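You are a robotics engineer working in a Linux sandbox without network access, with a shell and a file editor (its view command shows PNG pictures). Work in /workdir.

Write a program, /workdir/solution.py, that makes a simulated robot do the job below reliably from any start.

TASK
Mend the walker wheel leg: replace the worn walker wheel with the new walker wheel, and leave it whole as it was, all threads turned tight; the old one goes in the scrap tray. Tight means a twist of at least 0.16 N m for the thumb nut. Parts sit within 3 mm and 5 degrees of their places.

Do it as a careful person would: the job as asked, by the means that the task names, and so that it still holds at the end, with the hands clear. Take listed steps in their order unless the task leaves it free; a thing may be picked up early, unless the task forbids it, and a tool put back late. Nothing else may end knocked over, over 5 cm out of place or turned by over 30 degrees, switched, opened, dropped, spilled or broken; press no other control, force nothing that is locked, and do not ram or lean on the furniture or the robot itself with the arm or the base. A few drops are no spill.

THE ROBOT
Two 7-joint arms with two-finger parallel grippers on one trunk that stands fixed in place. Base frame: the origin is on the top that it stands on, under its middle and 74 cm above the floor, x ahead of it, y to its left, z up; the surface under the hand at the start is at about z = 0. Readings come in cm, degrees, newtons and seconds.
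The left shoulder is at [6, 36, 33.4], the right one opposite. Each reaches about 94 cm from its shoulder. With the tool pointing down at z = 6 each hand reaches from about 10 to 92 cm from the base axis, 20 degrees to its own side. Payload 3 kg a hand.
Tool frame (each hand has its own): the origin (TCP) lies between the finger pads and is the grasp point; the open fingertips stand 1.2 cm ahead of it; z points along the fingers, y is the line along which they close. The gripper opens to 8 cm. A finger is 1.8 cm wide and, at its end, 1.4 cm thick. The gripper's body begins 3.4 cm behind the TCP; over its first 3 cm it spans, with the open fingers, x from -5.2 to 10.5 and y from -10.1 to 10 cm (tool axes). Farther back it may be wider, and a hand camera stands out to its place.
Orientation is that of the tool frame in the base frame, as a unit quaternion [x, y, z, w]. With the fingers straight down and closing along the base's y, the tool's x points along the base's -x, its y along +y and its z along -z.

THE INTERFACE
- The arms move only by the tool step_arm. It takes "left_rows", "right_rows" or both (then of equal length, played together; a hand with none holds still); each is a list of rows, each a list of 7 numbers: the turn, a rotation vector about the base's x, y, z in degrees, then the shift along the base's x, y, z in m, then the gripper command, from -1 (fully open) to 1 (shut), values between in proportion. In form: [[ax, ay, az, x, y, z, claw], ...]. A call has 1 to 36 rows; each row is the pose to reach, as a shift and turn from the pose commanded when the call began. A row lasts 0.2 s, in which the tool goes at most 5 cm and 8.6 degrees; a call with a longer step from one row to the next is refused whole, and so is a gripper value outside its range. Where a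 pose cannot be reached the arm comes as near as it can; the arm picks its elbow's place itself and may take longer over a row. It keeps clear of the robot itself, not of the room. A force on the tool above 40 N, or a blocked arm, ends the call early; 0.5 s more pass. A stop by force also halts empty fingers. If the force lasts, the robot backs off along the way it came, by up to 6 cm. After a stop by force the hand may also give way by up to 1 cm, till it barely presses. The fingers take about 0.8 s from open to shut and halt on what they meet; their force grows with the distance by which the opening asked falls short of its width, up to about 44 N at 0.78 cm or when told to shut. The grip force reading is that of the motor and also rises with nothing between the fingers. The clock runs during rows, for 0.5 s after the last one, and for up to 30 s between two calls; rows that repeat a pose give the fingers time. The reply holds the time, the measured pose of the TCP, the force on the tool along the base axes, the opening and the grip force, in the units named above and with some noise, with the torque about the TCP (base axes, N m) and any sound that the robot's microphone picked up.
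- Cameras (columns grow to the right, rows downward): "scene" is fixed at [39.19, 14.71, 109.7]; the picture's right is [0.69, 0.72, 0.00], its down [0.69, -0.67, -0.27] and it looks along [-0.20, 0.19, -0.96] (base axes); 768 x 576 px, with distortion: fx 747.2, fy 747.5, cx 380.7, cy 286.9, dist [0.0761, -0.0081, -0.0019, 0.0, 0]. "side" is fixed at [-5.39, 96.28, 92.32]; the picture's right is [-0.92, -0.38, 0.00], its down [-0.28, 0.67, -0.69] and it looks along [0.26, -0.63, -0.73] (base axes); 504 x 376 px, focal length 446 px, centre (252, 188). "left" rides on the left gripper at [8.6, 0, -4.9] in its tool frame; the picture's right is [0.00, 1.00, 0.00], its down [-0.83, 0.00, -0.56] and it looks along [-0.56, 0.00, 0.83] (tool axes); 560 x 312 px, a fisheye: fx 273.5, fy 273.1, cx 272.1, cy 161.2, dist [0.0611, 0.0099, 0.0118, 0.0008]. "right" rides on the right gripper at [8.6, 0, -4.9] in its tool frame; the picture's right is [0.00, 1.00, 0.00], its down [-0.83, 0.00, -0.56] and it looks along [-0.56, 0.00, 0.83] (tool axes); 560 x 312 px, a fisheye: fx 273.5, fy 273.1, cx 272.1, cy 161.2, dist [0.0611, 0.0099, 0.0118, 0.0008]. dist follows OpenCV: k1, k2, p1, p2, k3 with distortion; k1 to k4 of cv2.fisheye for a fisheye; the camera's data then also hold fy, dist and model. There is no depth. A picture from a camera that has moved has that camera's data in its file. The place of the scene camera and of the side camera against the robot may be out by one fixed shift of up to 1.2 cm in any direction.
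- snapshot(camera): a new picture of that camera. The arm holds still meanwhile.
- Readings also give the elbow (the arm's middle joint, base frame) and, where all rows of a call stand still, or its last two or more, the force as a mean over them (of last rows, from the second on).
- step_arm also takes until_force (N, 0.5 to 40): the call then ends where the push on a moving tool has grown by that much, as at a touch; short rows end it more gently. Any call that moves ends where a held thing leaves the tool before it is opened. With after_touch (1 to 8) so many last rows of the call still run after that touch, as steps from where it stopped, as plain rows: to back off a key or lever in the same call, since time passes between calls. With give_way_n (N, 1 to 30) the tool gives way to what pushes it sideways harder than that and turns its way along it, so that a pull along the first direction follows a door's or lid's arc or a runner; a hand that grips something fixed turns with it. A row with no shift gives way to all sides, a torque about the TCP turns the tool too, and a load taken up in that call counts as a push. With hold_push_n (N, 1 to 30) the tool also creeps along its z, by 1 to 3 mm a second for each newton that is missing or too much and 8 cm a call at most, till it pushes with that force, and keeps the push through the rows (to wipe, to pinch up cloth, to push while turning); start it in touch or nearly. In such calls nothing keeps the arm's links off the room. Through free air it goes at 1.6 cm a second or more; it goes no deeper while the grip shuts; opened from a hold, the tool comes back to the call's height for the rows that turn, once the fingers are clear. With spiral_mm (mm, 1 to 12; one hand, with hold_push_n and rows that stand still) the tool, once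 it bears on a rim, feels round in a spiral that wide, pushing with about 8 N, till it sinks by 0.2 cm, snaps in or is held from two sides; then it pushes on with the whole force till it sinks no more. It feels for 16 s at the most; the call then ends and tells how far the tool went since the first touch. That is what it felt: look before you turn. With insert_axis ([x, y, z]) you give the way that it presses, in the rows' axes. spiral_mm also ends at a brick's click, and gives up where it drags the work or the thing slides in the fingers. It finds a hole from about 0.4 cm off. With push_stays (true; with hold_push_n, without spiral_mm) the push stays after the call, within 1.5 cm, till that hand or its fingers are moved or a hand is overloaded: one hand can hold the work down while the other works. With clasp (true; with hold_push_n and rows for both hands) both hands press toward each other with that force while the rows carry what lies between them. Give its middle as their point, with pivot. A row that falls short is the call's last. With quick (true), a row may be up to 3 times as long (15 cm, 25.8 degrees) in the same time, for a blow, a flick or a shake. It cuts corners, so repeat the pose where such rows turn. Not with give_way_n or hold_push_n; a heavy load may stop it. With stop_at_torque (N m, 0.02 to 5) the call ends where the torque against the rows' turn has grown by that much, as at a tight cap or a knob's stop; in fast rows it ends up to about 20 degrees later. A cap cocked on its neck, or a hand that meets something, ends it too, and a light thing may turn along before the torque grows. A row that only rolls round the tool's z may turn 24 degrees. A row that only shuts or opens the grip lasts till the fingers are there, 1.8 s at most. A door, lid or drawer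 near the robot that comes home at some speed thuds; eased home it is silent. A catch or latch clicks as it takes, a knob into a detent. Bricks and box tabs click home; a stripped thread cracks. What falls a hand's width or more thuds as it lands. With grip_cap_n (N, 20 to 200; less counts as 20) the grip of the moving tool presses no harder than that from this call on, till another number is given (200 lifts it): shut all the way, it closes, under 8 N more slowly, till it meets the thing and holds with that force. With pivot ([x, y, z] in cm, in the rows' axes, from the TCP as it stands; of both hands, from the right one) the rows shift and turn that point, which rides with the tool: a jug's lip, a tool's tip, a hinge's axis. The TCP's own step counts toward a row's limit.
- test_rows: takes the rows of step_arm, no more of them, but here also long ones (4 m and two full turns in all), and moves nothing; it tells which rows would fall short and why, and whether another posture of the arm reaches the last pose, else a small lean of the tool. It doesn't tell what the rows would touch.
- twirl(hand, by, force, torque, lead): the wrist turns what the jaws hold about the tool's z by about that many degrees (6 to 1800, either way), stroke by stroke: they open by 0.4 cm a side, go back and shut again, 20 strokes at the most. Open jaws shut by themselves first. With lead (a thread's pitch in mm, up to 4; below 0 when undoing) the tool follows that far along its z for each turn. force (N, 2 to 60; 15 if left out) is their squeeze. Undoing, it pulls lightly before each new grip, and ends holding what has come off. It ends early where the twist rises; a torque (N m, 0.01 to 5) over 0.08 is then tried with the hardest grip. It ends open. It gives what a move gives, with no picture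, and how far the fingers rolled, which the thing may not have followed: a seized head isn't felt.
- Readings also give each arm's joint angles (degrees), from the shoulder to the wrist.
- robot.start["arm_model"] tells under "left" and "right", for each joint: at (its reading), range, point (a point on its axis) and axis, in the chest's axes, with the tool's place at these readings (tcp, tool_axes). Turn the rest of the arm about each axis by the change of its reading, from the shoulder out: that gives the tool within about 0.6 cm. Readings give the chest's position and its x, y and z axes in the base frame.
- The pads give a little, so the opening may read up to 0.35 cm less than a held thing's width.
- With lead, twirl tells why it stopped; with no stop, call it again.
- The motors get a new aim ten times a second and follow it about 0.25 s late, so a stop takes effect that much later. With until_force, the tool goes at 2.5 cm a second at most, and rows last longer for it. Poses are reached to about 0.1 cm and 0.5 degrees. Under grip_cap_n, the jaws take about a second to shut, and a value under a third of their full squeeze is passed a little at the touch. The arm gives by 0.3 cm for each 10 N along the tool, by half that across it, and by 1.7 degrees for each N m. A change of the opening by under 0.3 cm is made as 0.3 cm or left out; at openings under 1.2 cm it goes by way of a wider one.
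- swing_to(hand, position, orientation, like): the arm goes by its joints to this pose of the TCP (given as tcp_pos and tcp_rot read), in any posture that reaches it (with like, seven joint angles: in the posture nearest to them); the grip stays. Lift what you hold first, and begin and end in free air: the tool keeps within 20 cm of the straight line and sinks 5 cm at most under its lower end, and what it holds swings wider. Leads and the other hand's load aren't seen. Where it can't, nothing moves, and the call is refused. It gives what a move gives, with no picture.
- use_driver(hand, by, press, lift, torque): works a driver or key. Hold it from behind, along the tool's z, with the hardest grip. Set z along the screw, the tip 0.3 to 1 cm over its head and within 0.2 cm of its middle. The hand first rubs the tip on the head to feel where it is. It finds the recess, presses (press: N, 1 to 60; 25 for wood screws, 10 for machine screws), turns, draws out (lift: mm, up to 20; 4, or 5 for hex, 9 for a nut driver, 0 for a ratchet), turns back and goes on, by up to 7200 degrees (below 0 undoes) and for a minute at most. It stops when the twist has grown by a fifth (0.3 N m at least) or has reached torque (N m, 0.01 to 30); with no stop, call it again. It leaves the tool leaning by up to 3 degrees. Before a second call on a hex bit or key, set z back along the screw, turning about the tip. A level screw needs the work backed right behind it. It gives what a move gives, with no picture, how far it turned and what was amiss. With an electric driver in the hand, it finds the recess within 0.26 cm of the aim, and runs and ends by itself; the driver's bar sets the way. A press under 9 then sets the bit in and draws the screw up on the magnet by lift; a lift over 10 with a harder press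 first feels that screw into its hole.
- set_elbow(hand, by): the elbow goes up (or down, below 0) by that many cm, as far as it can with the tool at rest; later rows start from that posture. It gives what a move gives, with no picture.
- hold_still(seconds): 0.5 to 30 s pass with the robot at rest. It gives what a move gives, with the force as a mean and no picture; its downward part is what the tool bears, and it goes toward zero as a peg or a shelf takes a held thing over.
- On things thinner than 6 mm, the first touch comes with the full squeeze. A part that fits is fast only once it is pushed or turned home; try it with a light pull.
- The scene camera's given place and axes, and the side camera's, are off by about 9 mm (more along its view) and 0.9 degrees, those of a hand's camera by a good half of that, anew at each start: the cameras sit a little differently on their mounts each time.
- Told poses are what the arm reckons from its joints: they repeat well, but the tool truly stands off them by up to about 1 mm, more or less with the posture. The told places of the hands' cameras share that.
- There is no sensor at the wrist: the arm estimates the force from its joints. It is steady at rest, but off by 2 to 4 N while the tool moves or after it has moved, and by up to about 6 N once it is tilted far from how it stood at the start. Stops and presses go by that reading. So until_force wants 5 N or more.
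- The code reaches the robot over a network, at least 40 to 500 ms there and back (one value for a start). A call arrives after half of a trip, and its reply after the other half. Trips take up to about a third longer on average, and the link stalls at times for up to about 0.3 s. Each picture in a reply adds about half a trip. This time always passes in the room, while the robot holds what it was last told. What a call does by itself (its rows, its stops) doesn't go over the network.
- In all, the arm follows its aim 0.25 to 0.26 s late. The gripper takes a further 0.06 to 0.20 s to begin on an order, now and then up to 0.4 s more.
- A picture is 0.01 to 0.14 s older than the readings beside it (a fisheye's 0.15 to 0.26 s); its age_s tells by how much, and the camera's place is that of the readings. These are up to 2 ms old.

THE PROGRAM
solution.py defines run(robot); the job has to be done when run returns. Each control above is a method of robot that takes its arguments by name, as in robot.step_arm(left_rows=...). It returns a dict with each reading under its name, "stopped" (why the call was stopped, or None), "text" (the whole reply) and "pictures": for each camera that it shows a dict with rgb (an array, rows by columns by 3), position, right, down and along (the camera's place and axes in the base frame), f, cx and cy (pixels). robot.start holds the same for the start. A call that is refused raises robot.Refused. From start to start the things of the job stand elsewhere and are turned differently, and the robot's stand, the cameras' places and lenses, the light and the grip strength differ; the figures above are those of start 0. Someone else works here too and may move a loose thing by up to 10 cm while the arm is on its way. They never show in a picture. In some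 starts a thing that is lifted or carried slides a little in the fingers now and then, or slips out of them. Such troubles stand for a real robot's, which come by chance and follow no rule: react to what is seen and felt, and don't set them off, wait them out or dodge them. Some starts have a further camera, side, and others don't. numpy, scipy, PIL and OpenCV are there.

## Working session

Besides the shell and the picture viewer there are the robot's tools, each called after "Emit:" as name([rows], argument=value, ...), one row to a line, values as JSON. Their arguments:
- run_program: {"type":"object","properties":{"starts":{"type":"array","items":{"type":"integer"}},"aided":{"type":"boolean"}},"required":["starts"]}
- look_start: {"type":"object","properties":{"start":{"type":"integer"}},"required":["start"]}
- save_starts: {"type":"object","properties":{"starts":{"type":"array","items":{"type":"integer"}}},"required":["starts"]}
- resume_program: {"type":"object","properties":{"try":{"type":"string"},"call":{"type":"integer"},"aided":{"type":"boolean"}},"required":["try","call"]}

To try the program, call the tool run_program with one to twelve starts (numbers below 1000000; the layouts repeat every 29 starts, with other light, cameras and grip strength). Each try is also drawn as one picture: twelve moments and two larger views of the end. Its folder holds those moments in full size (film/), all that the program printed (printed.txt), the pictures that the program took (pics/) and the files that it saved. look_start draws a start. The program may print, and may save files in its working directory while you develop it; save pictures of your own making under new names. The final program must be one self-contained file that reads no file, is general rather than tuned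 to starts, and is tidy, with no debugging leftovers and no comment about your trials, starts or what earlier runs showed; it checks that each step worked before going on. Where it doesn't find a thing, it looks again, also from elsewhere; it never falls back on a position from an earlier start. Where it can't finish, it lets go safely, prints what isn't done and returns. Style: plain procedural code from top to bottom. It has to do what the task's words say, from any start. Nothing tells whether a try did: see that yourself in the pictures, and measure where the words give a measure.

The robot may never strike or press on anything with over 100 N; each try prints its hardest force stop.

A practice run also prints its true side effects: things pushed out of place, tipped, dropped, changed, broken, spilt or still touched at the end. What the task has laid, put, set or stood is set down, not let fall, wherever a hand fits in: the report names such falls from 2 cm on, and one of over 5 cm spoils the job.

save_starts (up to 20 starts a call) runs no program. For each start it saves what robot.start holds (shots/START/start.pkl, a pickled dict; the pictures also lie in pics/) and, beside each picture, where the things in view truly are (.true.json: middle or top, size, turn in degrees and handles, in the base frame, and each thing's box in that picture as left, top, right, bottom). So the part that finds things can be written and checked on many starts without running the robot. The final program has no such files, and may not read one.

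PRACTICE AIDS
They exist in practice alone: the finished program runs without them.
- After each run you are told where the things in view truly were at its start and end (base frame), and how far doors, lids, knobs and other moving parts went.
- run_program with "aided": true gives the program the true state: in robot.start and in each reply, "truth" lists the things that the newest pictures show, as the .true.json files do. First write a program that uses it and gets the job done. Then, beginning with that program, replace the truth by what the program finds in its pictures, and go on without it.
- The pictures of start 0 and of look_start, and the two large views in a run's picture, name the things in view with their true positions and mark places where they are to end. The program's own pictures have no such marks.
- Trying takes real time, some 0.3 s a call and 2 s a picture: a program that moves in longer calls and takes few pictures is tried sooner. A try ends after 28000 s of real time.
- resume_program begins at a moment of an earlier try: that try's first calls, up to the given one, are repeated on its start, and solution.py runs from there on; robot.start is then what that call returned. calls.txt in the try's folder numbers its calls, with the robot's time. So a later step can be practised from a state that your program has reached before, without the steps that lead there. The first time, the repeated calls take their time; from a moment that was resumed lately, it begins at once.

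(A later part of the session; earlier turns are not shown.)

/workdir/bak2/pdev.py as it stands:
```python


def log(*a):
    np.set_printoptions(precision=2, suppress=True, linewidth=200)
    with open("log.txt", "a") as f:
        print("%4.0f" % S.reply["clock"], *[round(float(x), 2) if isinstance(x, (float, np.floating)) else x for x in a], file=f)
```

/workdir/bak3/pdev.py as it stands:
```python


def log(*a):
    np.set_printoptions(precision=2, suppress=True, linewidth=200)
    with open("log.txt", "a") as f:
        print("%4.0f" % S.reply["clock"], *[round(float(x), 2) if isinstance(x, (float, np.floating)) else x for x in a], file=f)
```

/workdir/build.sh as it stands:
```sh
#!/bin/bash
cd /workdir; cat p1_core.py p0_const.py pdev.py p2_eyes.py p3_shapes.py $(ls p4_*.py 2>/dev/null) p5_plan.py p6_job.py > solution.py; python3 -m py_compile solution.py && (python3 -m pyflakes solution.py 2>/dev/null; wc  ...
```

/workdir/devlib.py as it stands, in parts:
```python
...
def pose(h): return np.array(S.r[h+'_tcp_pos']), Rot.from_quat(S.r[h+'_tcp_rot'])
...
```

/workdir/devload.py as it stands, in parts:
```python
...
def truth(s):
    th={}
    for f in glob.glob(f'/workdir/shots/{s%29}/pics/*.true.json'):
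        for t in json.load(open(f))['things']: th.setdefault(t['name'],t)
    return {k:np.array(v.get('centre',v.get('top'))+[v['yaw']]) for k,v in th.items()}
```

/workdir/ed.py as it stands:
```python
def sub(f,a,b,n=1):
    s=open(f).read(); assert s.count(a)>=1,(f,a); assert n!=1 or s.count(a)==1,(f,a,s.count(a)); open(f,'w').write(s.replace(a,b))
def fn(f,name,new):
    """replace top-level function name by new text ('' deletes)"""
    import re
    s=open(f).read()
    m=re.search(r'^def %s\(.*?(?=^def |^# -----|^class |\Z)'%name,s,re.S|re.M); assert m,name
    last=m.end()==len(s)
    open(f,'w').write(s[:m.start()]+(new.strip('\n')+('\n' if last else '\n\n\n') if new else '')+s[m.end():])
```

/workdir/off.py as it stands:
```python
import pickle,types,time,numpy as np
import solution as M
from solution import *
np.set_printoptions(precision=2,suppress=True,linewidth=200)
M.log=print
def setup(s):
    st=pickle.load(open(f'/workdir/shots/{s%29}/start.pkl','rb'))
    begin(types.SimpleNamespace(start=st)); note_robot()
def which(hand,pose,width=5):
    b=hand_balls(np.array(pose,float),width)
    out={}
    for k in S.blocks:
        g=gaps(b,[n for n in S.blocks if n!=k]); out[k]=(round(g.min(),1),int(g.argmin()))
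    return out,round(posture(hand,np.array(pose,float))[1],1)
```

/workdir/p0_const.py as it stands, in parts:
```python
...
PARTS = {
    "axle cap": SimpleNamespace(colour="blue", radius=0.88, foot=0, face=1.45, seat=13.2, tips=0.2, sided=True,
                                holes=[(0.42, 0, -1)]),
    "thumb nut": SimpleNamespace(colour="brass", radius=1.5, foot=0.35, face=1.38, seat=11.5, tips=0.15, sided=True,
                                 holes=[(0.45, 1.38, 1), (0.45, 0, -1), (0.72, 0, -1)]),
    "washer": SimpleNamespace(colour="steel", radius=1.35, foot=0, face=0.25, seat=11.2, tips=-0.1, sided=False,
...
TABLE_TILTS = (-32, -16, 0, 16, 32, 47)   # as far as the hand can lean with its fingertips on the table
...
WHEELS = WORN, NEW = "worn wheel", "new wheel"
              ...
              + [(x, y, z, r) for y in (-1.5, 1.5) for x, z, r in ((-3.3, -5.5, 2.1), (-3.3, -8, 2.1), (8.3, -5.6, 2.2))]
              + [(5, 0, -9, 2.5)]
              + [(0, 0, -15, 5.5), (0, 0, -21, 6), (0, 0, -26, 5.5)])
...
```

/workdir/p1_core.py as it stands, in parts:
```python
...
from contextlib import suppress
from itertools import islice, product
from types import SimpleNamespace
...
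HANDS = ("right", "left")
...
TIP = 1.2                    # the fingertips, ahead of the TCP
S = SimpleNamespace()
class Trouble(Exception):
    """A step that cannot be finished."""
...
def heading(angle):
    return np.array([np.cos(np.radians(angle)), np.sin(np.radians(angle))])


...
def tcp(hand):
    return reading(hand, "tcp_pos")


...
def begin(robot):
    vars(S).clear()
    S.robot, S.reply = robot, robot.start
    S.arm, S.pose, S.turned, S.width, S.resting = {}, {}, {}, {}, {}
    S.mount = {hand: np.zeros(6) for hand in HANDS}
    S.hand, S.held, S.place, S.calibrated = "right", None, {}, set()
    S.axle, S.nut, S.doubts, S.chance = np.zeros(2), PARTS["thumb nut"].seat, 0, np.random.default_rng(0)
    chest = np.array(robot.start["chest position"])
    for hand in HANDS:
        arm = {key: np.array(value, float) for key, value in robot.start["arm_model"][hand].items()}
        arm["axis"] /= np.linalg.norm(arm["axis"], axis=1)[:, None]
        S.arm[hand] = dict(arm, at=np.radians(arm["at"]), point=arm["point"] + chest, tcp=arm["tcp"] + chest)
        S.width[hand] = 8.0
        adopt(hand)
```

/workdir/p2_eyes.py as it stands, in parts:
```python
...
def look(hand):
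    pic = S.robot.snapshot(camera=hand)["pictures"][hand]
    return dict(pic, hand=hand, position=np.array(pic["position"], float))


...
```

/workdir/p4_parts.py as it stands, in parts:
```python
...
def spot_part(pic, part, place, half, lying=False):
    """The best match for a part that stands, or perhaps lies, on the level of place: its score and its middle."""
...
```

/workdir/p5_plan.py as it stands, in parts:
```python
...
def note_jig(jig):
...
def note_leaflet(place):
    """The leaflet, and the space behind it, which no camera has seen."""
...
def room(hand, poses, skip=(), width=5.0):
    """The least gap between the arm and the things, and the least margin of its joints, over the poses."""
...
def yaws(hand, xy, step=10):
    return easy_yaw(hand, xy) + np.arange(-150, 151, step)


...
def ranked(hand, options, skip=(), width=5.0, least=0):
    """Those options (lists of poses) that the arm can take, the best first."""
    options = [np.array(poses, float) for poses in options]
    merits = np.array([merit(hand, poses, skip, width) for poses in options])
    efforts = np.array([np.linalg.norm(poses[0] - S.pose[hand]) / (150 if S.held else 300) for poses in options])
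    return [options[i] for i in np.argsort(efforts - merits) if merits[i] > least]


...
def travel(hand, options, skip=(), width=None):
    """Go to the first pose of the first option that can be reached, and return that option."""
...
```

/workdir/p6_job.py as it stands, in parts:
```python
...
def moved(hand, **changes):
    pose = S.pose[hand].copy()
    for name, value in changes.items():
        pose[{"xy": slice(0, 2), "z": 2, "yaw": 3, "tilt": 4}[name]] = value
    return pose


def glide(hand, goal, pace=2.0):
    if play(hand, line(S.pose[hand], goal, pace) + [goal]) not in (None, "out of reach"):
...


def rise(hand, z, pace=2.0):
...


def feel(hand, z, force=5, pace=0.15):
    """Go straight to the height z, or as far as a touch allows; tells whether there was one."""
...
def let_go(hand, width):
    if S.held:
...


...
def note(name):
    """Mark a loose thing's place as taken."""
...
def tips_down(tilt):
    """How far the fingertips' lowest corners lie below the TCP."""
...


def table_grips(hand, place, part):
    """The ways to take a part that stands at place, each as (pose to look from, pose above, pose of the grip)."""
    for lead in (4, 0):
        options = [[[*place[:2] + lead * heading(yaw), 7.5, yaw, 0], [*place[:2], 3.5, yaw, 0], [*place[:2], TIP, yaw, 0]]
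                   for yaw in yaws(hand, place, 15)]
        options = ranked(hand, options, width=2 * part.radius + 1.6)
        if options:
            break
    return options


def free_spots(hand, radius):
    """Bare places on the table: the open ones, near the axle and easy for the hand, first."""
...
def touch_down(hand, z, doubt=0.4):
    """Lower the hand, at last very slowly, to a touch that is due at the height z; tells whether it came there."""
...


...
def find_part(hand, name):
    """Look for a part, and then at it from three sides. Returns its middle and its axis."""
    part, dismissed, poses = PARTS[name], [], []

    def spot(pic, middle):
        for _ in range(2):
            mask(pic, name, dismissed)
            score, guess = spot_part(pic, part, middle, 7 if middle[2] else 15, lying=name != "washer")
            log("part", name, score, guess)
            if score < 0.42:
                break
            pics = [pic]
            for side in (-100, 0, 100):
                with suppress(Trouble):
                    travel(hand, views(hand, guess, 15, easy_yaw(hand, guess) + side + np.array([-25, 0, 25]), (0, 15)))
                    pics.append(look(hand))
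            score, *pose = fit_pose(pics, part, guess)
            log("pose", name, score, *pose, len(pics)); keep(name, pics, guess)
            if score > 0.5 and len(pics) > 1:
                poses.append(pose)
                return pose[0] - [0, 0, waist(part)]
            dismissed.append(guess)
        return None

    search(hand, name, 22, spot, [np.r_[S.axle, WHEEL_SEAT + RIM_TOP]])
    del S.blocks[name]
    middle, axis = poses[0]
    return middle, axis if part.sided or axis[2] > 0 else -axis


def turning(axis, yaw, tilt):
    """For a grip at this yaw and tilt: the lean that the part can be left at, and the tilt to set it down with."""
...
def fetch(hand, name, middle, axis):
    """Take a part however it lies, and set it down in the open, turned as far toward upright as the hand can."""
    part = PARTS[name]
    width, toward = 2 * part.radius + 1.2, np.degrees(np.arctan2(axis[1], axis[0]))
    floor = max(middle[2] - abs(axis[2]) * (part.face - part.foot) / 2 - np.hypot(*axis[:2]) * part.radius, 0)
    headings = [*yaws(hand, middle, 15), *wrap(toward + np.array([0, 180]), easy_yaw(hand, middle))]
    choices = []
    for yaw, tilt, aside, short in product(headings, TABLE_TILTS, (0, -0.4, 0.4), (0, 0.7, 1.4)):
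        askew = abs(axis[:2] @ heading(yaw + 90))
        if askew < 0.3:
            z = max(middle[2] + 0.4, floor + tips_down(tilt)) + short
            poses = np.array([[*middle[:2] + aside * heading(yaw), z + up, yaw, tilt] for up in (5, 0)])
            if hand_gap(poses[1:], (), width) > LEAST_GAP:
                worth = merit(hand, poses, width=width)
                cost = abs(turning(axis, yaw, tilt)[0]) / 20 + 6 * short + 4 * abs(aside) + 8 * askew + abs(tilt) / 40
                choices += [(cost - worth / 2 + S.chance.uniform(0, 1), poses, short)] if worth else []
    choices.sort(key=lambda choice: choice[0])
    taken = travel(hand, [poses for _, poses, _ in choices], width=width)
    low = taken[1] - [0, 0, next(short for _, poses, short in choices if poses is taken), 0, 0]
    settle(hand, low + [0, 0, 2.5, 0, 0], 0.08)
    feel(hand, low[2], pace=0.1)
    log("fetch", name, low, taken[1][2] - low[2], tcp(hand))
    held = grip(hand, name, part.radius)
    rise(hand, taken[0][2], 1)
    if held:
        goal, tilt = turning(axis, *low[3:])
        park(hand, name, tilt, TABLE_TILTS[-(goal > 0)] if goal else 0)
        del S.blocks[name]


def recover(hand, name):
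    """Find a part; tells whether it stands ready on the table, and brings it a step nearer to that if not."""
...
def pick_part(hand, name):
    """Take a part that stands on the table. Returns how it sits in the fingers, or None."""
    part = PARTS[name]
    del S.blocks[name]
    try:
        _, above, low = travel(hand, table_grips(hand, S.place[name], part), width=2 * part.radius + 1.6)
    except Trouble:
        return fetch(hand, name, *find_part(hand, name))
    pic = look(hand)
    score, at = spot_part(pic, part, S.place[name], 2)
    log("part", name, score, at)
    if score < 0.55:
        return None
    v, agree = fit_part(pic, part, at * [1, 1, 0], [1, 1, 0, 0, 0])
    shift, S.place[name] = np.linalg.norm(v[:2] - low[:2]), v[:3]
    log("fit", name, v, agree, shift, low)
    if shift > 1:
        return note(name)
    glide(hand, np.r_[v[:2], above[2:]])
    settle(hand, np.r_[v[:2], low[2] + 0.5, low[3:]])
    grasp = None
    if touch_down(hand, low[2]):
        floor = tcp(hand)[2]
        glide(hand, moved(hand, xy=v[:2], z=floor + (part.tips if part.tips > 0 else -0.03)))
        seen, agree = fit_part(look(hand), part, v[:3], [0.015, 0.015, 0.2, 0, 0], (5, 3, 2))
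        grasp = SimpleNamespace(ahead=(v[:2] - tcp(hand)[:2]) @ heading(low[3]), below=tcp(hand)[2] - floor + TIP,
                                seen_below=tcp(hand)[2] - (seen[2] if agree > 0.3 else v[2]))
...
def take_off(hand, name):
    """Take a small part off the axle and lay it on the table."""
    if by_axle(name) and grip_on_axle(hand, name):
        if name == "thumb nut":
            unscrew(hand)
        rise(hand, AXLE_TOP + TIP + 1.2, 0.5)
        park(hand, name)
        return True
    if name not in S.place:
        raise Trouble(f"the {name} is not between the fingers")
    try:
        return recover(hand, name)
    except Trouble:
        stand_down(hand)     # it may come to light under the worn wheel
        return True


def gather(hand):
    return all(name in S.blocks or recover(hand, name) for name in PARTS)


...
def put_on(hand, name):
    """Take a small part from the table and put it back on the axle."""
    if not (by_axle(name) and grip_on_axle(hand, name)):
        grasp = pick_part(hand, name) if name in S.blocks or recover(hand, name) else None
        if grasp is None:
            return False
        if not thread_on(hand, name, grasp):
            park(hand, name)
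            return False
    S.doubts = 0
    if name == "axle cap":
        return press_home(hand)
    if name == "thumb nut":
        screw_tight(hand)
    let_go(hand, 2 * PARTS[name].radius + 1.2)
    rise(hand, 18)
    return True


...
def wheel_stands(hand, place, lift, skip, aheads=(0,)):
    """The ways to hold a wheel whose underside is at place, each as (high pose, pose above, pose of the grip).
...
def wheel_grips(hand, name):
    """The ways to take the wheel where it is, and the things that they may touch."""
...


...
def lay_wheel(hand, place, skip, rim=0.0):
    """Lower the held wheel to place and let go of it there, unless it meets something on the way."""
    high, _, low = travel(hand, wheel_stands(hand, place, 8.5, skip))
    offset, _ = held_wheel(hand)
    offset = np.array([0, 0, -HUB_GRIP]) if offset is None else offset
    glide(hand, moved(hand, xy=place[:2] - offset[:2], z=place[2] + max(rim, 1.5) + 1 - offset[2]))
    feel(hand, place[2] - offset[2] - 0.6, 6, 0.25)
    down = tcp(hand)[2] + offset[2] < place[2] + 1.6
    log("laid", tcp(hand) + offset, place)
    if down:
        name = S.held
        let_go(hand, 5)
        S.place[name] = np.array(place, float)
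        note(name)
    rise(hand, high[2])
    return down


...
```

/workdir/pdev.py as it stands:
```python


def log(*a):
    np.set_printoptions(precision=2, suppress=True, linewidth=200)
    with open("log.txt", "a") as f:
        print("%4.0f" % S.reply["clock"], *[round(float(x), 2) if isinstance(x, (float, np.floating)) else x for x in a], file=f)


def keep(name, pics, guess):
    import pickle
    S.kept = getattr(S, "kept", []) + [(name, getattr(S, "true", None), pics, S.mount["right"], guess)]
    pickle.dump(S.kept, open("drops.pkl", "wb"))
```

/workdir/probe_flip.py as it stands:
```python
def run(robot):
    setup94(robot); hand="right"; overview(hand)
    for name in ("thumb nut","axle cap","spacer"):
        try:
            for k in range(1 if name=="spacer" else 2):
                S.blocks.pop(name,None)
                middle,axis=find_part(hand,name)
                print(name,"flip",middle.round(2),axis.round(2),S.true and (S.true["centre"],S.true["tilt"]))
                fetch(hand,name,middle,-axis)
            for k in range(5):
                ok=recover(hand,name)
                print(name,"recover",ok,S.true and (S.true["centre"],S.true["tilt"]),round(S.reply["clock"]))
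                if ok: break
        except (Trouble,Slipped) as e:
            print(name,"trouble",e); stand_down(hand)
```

```bash
cd /workdir && python3 - <<'E'
from ed import *
J='p6_job.py'
sub('p0_const.py','''              + [(5, 0, -9, 2.5)]''','''              + [(x, y, -4.7, 1.1) for x in (-1, 1) for y in (-9, 9)] + [(5, 0, -9, 2.5)]''')
fn(J,'park','''
def park(hand, name, tilts=((0, 0),)):
    """Set the held part down on a free place of the table.

    tilts lists, the best first, pairs of a tilt to set it down with and a tilt that its next grip needs room for.
    """
    part = PARTS[name]
    width, spots = 2 * part.radius + 1.6, free_spots(hand, part.radius)
    leeway = [[*1.5 * heading(angle), 0, 0, 0] for angle in (0, 90, 180, 270)]
    trials = [(7, spot) for spot in spots[:60]] + list(product((5.5, 0), spots[::2]))
    for (tilt, next_tilt), (least, spot) in product(tilts, trials):
        stages = [(7.5, tilt), (tips_down(tilt), tilt), (tips_down(next_tilt), next_tilt)]
        options = [[[*spot[:2], z, yaw, lean] for z, lean in stages] for yaw in yaws(hand, spot, 15)]
        with suppress(Trouble):
            travel(hand, [[*poses, *poses[-1] + leeway] for poses in ranked(hand, options, (), width, least)[:4]])
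            glide(hand, moved(hand, z=4))
            if touch_down(hand, *((1.7, 0.7) if tilt else (TIP + max(part.tips, 0), 0.4))):
                let_go(hand, width)
                log("parked", name, tcp(hand), S.pose[hand][3:], least, next_tilt)
                note(name)
                return rise(hand, 7.5)
            log("park: early touch", tcp(hand))
            rise(hand, 7.5)
    raise Trouble("there is no free place on the table")
''')
fn(J,'turning','''
def turnings(axis, yaw, tilt):
    """For a grip at this yaw and tilt, the best first: a lean that the part can be left at, and a tilt that does it."""
    lean = np.degrees(np.arctan2(axis[:2] @ heading(yaw), axis[2]))
    found = []
    for goal, miss in product((-180, -90, 0, 90, 180), (0, -6, 6, -12, 12, -20, 20, -28, 28)):
        if TABLE_TILTS[0] <= tilt + goal + miss - lean <= TABLE_TILTS[-1] and (abs(miss) < 15 or not goal):
            found.append((abs(goal) + abs(miss), goal, tilt + goal + miss - lean))
    return [entry[1:] for entry in sorted(found)] or [(180, tilt)]
''')
sub(J,'abs(turning(axis, yaw, tilt)[0]) / 20','abs(turnings(axis, yaw, tilt)[0][0]) / 20')
sub(J,'''floor + tips_down(tilt)) + short''','''floor + tips_down(tilt) + min(part.tips, 0.15)) + short''')
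sub(J,'''    feel(hand, low[2], pace=0.1)
''','''    if not feel(hand, low[2] + 0.5, pace=0.2):
        feel(hand, low[2], pace=0.07)
''')
sub(J,'''        goal, tilt = turning(axis, *low[3:])
        park(hand, name, tilt, TABLE_TILTS[-(goal > 0)] if goal else 0)
        del S.blocks[name]
''','''        tilts = []
        for goal, group in groupby(turnings(axis, *low[3:]), key=lambda way: way[0]):
            nexts = (TABLE_TILTS[-(goal > 0)], TABLE_TILTS[-2 if goal > 0 else 1], 0) if goal else [0]
            tilts += [pair[::-1] for pair in product(nexts, [tilt for _, tilt in group][::2])]
        park(hand, name, tilts)
''')
sub('p1_core.py','import islice, product','import groupby, islice, product')
sub(J,'''    part, dismissed, poses = PARTS[name], [], []
''','''    part, dismissed, poses = PARTS[name], [], []
    S.blocks.pop(name, None)
''')
sub(J,'''    del S.blocks[name]
    middle, axis = poses[0]
''','''    middle, axis = poses[0]
''')
sub(J,'''    choices = []
''','''    choices = []
    del S.blocks[name]
''')
fn(J,'recover','''
def secure(hand, name):
    """Find a part that has fallen, and see that it lies on the table, out of the wheels' way."""
    middle, axis = find_part(hand, name)
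    if S.place[name][2] > 0.25 and abs(axis[2]) > 0.5 or middle[2] > 1.75 or np.linalg.norm(middle[:2] - S.axle) < 10:
        fetch(hand, name, middle, axis)
    return name in S.blocks


def make_ready(hand, name):
    """Find a part; tells whether it stands ready on the table, and brings it a step nearer to that if not."""
    middle, axis = find_part(hand, name)
    if axis[2] > 0.97 and S.place[name][2] < 0.25 and table_grips(hand, middle, name):
        return True
    fetch(hand, name, middle, axis)
    return False
''')
sub(J,'''def table_grips(hand, place, part):''','''def table_grips(hand, place, name):''')
sub(J,'''        options = ranked(hand, options, width=2 * part.radius + 1.6)
        if options:
            break
    return options


def free''','''        options = ranked(hand, options, [name], 2 * PARTS[name].radius + 1.6)
        if options:
            break
    return options


def free''')
sub(J,'''    del S.blocks[name]
    try:
        _, above, low = travel(hand, table_grips(hand, S.place[name], part), width=2 * part.radius + 1.6)
''','''    S.ready.discard(name)
    try:
        _, above, low = travel(hand, table_grips(hand, S.place[name], name), width=2 * part.radius + 1.6)
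''')
sub(J,'''    pic = look(hand)
    score, at = spot_part(pic, part, S.place[name], 2)
''','''    del S.blocks[name]
    pic = look(hand)
    score, at = spot_part(pic, part, S.place[name] * [1, 1, 0], 2)
''')
sub(J,'''    if shift > 1:
        return note(name)
''','''    if shift > 1:
        return None
''')
sub(J,'''        park(hand, name)
        return True
''','''        park(hand, name)
        S.ready.add(name)
        return True
''')
sub(J,'''        return recover(hand, name)
''','''        return secure(hand, name)
''')
sub(J,'''name in S.blocks or recover(hand, name) for name in PARTS''','''name in S.blocks or secure(hand, name) for name in PARTS''')
sub(J,'''if name in S.blocks or recover(hand, name) else None''','''if name in S.ready or make_ready(hand, name) else None''')
sub(J,'''            park(hand, name)
            return False
''','''            park(hand, name)
            S.ready.add(name)
            return False
''')
sub(J,'''            name = S.held
            park(hand, name, np.clip(S.pose[hand][4], TABLE_TILTS[0], TABLE_TILTS[-1]).round())
            del S.blocks[name]
''','''            park(hand, S.held, [(round(S.pose[hand][4]), 0)])
''')
sub('p1_core.py','''S.place, S.calibrated = "right", None, {}, set()''','''S.place, S.calibrated, S.ready = "right", None, {}, set(), set()''')
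sub('probe_flip.py','recover(hand','make_ready(hand')
E
./build.sh; cat > t23.py <<'E'
from off import *
from devload import truth
for s in range(29):
    setup(s); t=truth(s)
    S.axle=t['worn walker wheel'][:2]; note_jig(np.r_[S.axle,90]); L=t['wheel leaflet']; note_leaflet(np.r_[L[:2],L[3]+180])
    S.place[WORN]=np.r_[S.axle,6.4]; S.place[NEW]=np.r_[t['new walker wheel'][:2],0]; T=t.get('scrap tray',t.get('scrap')); S.place['tray']=T[[0,1,3]]
    for n in (WORN,NEW,'tray'): note(n)
    out=[]
    for name in WHEELS:
        for h in HANDS:
            o,sk=wheel_grips(h,name); out.append(f"{len(o):2d}/{room(h,o[0],sk)[0]:.1f}" if o else " -    ")
        if name==WORN:
            del S.blocks[WORN]; S.held=WORN
            for h in HANDS:
                S.pose[h][4]=34; o=wheel_stands(h,np.r_[T[:2],0.4],8.5,['tray']); out.append(f"{len(o):2d}")
            S.held=None
    print(s,*out,sep='  ')
E
python3 t23.py
```

```text
1592 solution.py
0   5/3.5  39/3.5  20  20  23/3.0  40/3.1
1  40/3.8  40/3.8  20  20  40/4.0  40/3.9
2  40/3.8  40/3.8  20  20  38/5.0  40/3.9
3  40/3.8  40/3.5  20  20  24/2.9  40/3.4
4  40/3.8  40/3.8  20  20  40/5.6  40/5.5
5  40/3.8  40/3.8  20  20  40/6.8  40/7.1
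6  40/3.8  40/3.8   8   3  40/4.0  31/3.4
7  40/3.8  40/3.8  20  20  40/4.0  40/7.0
8  40/3.8  40/3.8  20  20  40/4.2  40/7.1
9  40/3.8  40/3.8  20  20  40/4.3  32/4.0
10  40/3.8  40/3.8  20  20  40/5.4  40/4.6
11  40/3.8  40/3.8  20  12  40/6.6  40/6.9
12  40/3.8  40/3.8  13  10  40/8.6  40/9.0
13  40/3.8  40/3.8  20  16  40/4.6  40/4.3
14  40/3.8  40/3.8  20  20  40/4.1  35/4.6
15  40/3.8  40/3.8  20  13  40/4.4  39/4.7
16  40/3.8  40/3.8  20  18  40/4.0  40/4.9
17  40/3.8  40/3.8  20  20  40/4.0  40/5.0
18  40/3.8  40/3.8  20  20  40/4.8  34/4.2
19  40/3.8  40/3.8  20  11  40/4.3  40/4.3
20  40/3.8  40/3.8  20  13  40/8.0  40/9.1
21  40/3.8  40/3.8  20  20  33/3.1  40/3.7
22  40/3.8  40/3.8  20  20  37/3.5  40/3.8
23  40/3.8  40/3.8  20  20  32/3.0  27/2.8
24  40/3.8  40/3.8  20  20  40/3.1  25/1.4
25  40/3.8  40/3.8  20  20  40/5.0  40/6.5
26  40/3.8  40/3.8  20  20  40/3.7  40/3.7
27  40/3.8  40/3.8  20  20  40/5.1  40/6.9
28  40/3.8  40/3.8  20  20  40/4.2  40/4.3
```

```bash
cd /workdir; ls; cat build.sh; wc -l p*.py solution.py
```

```text
C13.pkl
__pycache__
bak
bak2
bak3
build.sh
c1.npy
devlib.py
devload.py
devvis.py
drops
dshow.py
ed.py
lg.sh
m.png
off.py
p0_const.py
p1_core.py
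p2_eyes.py
p3_shapes.py
p4_parts.py
p5_plan.py
p6_job.py
pdev.py
pics
probe_base.py
probe_drop.py
probe_flip.py
probe_tilt.py
runs
shots
solution.py
start0
t1.py
t10.py
t11.py
t12.py
t13.py
t2.py
t20.py
t21.py
t22.py
t23.py
t3.py
t4.py
t5.py
t6.py
t7.py
t8.py
t9.py
tool_list.py
tool_mont.py
v
#!/bin/bash
cd /workdir; cat p1_core.py p0_const.py pdev.py p2_eyes.py p3_shapes.py $(ls p4_*.py 2>/dev/null) p5_plan.py p6_job.py > solution.py; python3 -m py_compile solution.py && (python3 -m pyflakes solution.py 2>/dev/null; wc -l solution.py)
    33 p0_const.py
   174 p1_core.py
   172 p2_eyes.py
    94 p3_shapes.py
    90 p4_parts.py
   200 p5_plan.py
   817 p6_job.py
    12 pdev.py
    33 probe_base.py
    57 probe_drop.py
    15 probe_flip.py
    17 probe_tilt.py
  1592 solution.py
  3306 total
```

```bash
cd /workdir; cat p1_core.py p0_const.py pdev.py
```

```text
"""Replace the worn wheel of the walker leg with the new one.

Lengths are in cm, angles in degrees. A pose is [x, y, z, yaw, tilt]: the hand camera
faces along yaw, and tilt leans the hand's body that way.
"""
from contextlib import suppress
from itertools import groupby, islice, product
from types import SimpleNamespace

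import cv2
import numpy as np
from scipy.ndimage import gaussian_filter1d, map_coordinates
from scipy.optimize import least_squares
from scipy.spatial.transform import Rotation

HANDS = ("right", "left")
SIDE = {"right": -1, "left": 1}
DOWN = Rotation.from_quat([0, 1, 0, 0])
UP = np.array([0.0, 0, 1])
TIP = 1.2                    # the fingertips, ahead of the TCP

S = SimpleNamespace()


class Trouble(Exception):
    """A step that cannot be finished."""


class Slipped(Exception):
    """The held thing has left the fingers."""


# ---------------------------------------------------------------- arms

def turn(yaw, tilt=0.0):
    return Rotation.from_euler("ZY", [yaw, tilt], degrees=True) * DOWN


def heading(angle):
    return np.array([np.cos(np.radians(angle)), np.sin(np.radians(angle))])


def wrap(angle, middle=0.0):
    return (angle - middle + 180) % 360 - 180 + middle


def polar(hand, xy):
    """Distance and bearing of a place from the hand's shoulder."""
    d = np.asarray(xy[:2]) - S.arm[hand]["point"][0][:2]
    return np.hypot(*d), wrap(np.degrees(np.arctan2(d[1], d[0])), -45 * SIDE[hand])


def easy_yaw(hand, xy):
    """The yaw at which the last joint is in the middle of its range."""
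    return polar(hand, xy)[1] - 45 * SIDE[hand]


def tool_of(hand, joints):
    """The tool's place and axes, the Jacobian and the joints' places at these angles (radians)."""
    arm = S.arm[hand]
    axes, shift = np.eye(3), np.zeros(3)
    lines, points = [], []
    for axis, point, angle in zip(arm["axis"], arm["point"], joints - arm["at"]):
        lines.append(axes @ axis)
        points.append(axes @ point + shift)
        step = cv2.Rodrigues(lines[-1] * angle)[0]
        axes, shift = step @ axes, step @ (shift - points[-1]) + points[-1]
    tcp = axes @ arm["tcp"] + shift
    jacobian = np.vstack([np.cross(lines, tcp - np.array(points)).T, 30 * np.array(lines).T])
    return tcp, axes @ arm["tool_axes"].T, jacobian, points


def posture(hand, pose, wrist=35):
    """The joints' places for a pose with the elbow up, and how far they keep from their ends."""
    reach, bearing = polar(hand, pose)
    joints = np.radians([-SIDE[hand] * bearing, reach - 40, 0, 190 - 1.2 * reach, 0, wrist,
                         SIDE[hand] * (pose[3] - bearing)])
    goal, margin = turn(*pose[3:]).as_matrix(), -99.0
    free = [0, 1, 3, 4, 5, 6]
    for _ in range(25):
        tcp, axes, jacobian, points = tool_of(hand, joints)
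        error = np.r_[pose[:3] - tcp, 30 * cv2.Rodrigues(goal @ axes.T)[0].ravel()]
        if np.linalg.norm(error) < 0.2:
            joints = np.degrees(joints)
            low, high = S.arm[hand]["range"].T
            margin = min((joints - low).min(), (high - joints).min(), joints[3] - 35)
            break
        j = jacobian[:, free]
        step = np.linalg.solve(j.T @ j + np.eye(6), j.T @ error)
        joints[free] += step / max(1, 2 * abs(step).max())
    if margin < 0 and wrist > 0 and pose[4] > 0:
        return max((points, margin), posture(hand, pose, -30), key=lambda found: found[1])
    return points, margin


def reading(hand, name):
    return np.array(S.reply[f"{hand}_{name}"], float)


def tcp(hand):
    return reading(hand, "tcp_pos")


def adopt(hand):
    """Take the measured pose for the commanded one."""
    S.turned[hand] = Rotation.from_quat(reading(hand, "tcp_rot"))
    yaw, tilt, _ = (S.turned[hand] * DOWN.inv()).as_euler("ZYX", degrees=True)
    S.pose[hand] = np.r_[tcp(hand), wrap(yaw, easy_yaw(hand, tcp(hand))), tilt]


def rows_for(hand, poses, widths):
    rows, last = [], np.zeros(3)
    for pose, width in zip(poses, widths):
        twist = (turn(*pose[3:]) * S.turned[hand].inv()).as_rotvec(degrees=True)
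        other_way = twist * (1 - 360 / max(np.linalg.norm(twist), 1e-9))
        last = min(twist, other_way, key=lambda vector: np.linalg.norm(vector - last))
        rows.append([*map(float, last), *map(float, (pose[:3] - S.pose[hand][:3]) / 100), float(1 - width / 4)])
    return rows


def play(hand, poses, width=None, **options):
    """Run through the poses, one a row. Returns why the arm stopped early, or None."""
    if width is not None:
        S.width[hand] = width
    for first in range(0, len(poses), 36):
        part = poses[first:first + 36]
        S.reply = S.robot.step_arm(**{f"{hand}_rows": rows_for(hand, part, [S.width[hand]] * 36)}, **options)
        S.pose[hand], S.turned[hand] = np.array(part[-1], float), turn(*part[-1][3:])
        stopped = S.reply["stopped"] or ("out of reach" if "out of reach" in S.reply["text"] else None)
        if stopped or np.linalg.norm(tcp(hand) - S.pose[hand][:3]) > 0.5:
            adopt(hand)
        if stopped and "as much as was asked" not in stopped or "heard" in S.reply["text"]:
            log("STOP", stopped, [l for l in S.reply["text"].split("\n") if not l.startswith(("left_", "right_", "chest", "clock", "stopped"))], tcp(hand), reading(hand, "gripper_width"))
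        if S.held and reading(hand, "gripper_width") < S.held_width - 0.6:
            log("SLIP", S.held, tcp(hand))
            S.place[S.held], S.held = tcp(hand) * [1, 1, 0], None
            raise Slipped
        if stopped:
            return stopped
    return None


def line(start, end, pace=4.0):
    change = np.asarray(end, float) - start
    count = max(np.linalg.norm(change[:3]) / pace, np.hypot(*change[3:]) / 8, 1)
    return [start + change * t for t in np.linspace(0, 1, int(np.ceil(count)) + 1)[1:]]


def arc(hand, start, end):
    """Poses from start to end that swing round the shoulder instead of cutting past it."""
    (r0, a0), (r1, a1) = polar(hand, start), polar(hand, end)
    length = np.linalg.norm([r1 - r0, np.radians(a1 - a0) * max(r0, r1), end[2] - start[2]])
    count = max(length / 4.5, np.hypot(*(end - start)[3:]) / 8, 1)
    poses = []
    for t in np.linspace(0, 1, int(np.ceil(count)) + 1)[1:]:
        poses.append(start + (end - start) * t)
        poses[-1][:2] = S.arm[hand]["point"][0][:2] + (r0 + (r1 - r0) * t) * heading(a0 + (a1 - a0) * t)
    return poses


def begin(robot):
    vars(S).clear()
    S.robot, S.reply = robot, robot.start
    S.arm, S.pose, S.turned, S.width, S.resting = {}, {}, {}, {}, {}
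    S.mount = {hand: np.zeros(6) for hand in HANDS}
    S.hand, S.held, S.place, S.calibrated, S.ready = "right", None, {}, set(), set()
    S.axle, S.nut, S.doubts, S.chance = np.zeros(2), PARTS["thumb nut"].seat, 0, np.random.default_rng(0)
    chest = np.array(robot.start["chest position"])
    for hand in HANDS:
        arm = {key: np.array(value, float) for key, value in robot.start["arm_model"][hand].items()}
        arm["axis"] /= np.linalg.norm(arm["axis"], axis=1)[:, None]
        S.arm[hand] = dict(arm, at=np.radians(arm["at"]), point=arm["point"] + chest, tcp=arm["tcp"] + chest)
        S.width[hand] = 8.0
        adopt(hand)

# The wheel: radii, and heights over its underside.
TYRE, RIM_OUT, RIM_IN, RIM_TOP, HUB_TOP = 6.25, 5.16, 4.6, 2.25, 3.4
HUB_GRIP, WHEEL_TILTS = 3.75, (34, 42)   # the hand leans so that the axle passes its palm
# The jig: heights over the table, and the clamps' distances from the axle.
WHEEL_SEAT, AXLE_TOP, CLAMP_TOP, CLAMPS = 6.4, 14.2, 6.5, (10.1, 24.2)
TRAY_HALF, TRAY_TOP, TRAY_FLOOR = 8.5, 3.5, 0.4
LEAFLET = (21, 9.65, -5.5, 26.5)     # half length, half depth, its ridge's offset and height
# The small parts from the top of the axle down. foot and face are the heights of the edges of the
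# round side, seat that of the underside on the axle, tips that of the fingertips in a grip.
# holes lists the circles on the upper (1) and the lower (-1) end as (radius, height, end).
PARTS = {
    "axle cap": SimpleNamespace(colour="blue", radius=0.88, foot=0, face=1.45, seat=13.2, tips=0.2, sided=True,
                                holes=[(0.42, 0, -1)]),
    "thumb nut": SimpleNamespace(colour="brass", radius=1.5, foot=0.35, face=1.38, seat=11.5, tips=0.15, sided=True,
                                 holes=[(0.45, 1.38, 1), (0.45, 0, -1), (0.72, 0, -1)]),
    "washer": SimpleNamespace(colour="steel", radius=1.35, foot=0, face=0.25, seat=11.2, tips=-0.1, sided=False,
                              holes=[(0.45, 0.25, 1), (0.45, 0, -1)]),
    "spacer": SimpleNamespace(colour="black", radius=0.96, foot=0, face=1.4, seat=9.8, tips=0.3, sided=False,
                              holes=[(0.52, 1.4, 1), (0.52, 0, -1)]),
}
TABLE_TILTS = (-32, -16, 0, 16, 32, 47)   # as far as the hand can lean with its fingertips on the table
PITCH, THREAD_TOP = 0.125, 12.28     # the nut leaves its thread with its underside at THREAD_TOP
STROKE, TORQUE = 270, 0.28
WHEELS = WORN, NEW = "worn wheel", "new wheel"
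# The hand as balls (x, y, z, radius) in the tool's axes: body, camera and wrist.
HAND_BALLS = ([(x, y, z, r) for y in (-7.6, -4, 0, 4, 7.6) for x, z, r in ((0, -5.9, 2.5), (0, -9, 2.8))]
              + [(x, y, z, r) for y in (-1.5, 1.5) for x, z, r in ((-3.3, -5.5, 2.1), (-3.3, -8, 2.1), (8.3, -5.6, 2.2))]
              + [(x, y, -4.7, 1.1) for x in (-1, 1) for y in (-9, 9)] + [(5, 0, -9, 2.5)]
              + [(0, 0, -15, 5.5), (0, 0, -21, 6), (0, 0, -26, 5.5)])
LEAST_GAP, LEAST_MARGIN = 0.4, -6
CAMERA, SIGHT = np.array([8.6, 0, -4.9]), np.array([-0.56, 0, 0.83])
SURVEY = ([42, -6, 40, 0, 12], [26, -4, 38, 0, 34], [28, 20, 38, 30, 17], [36, -20, 38, 0, 17])


def log(*a):
    np.set_printoptions(precision=2, suppress=True, linewidth=200)
    with open("log.txt", "a") as f:
        print("%4.0f" % S.reply["clock"], *[round(float(x), 2) if isinstance(x, (float, np.floating)) else x for x in a], file=f)


def keep(name, pics, guess):
    import pickle
    S.kept = getattr(S, "kept", []) + [(name, getattr(S, "true", None), pics, S.mount["right"], guess)]
    pickle.dump(S.kept, open("drops.pkl", "wb"))
```

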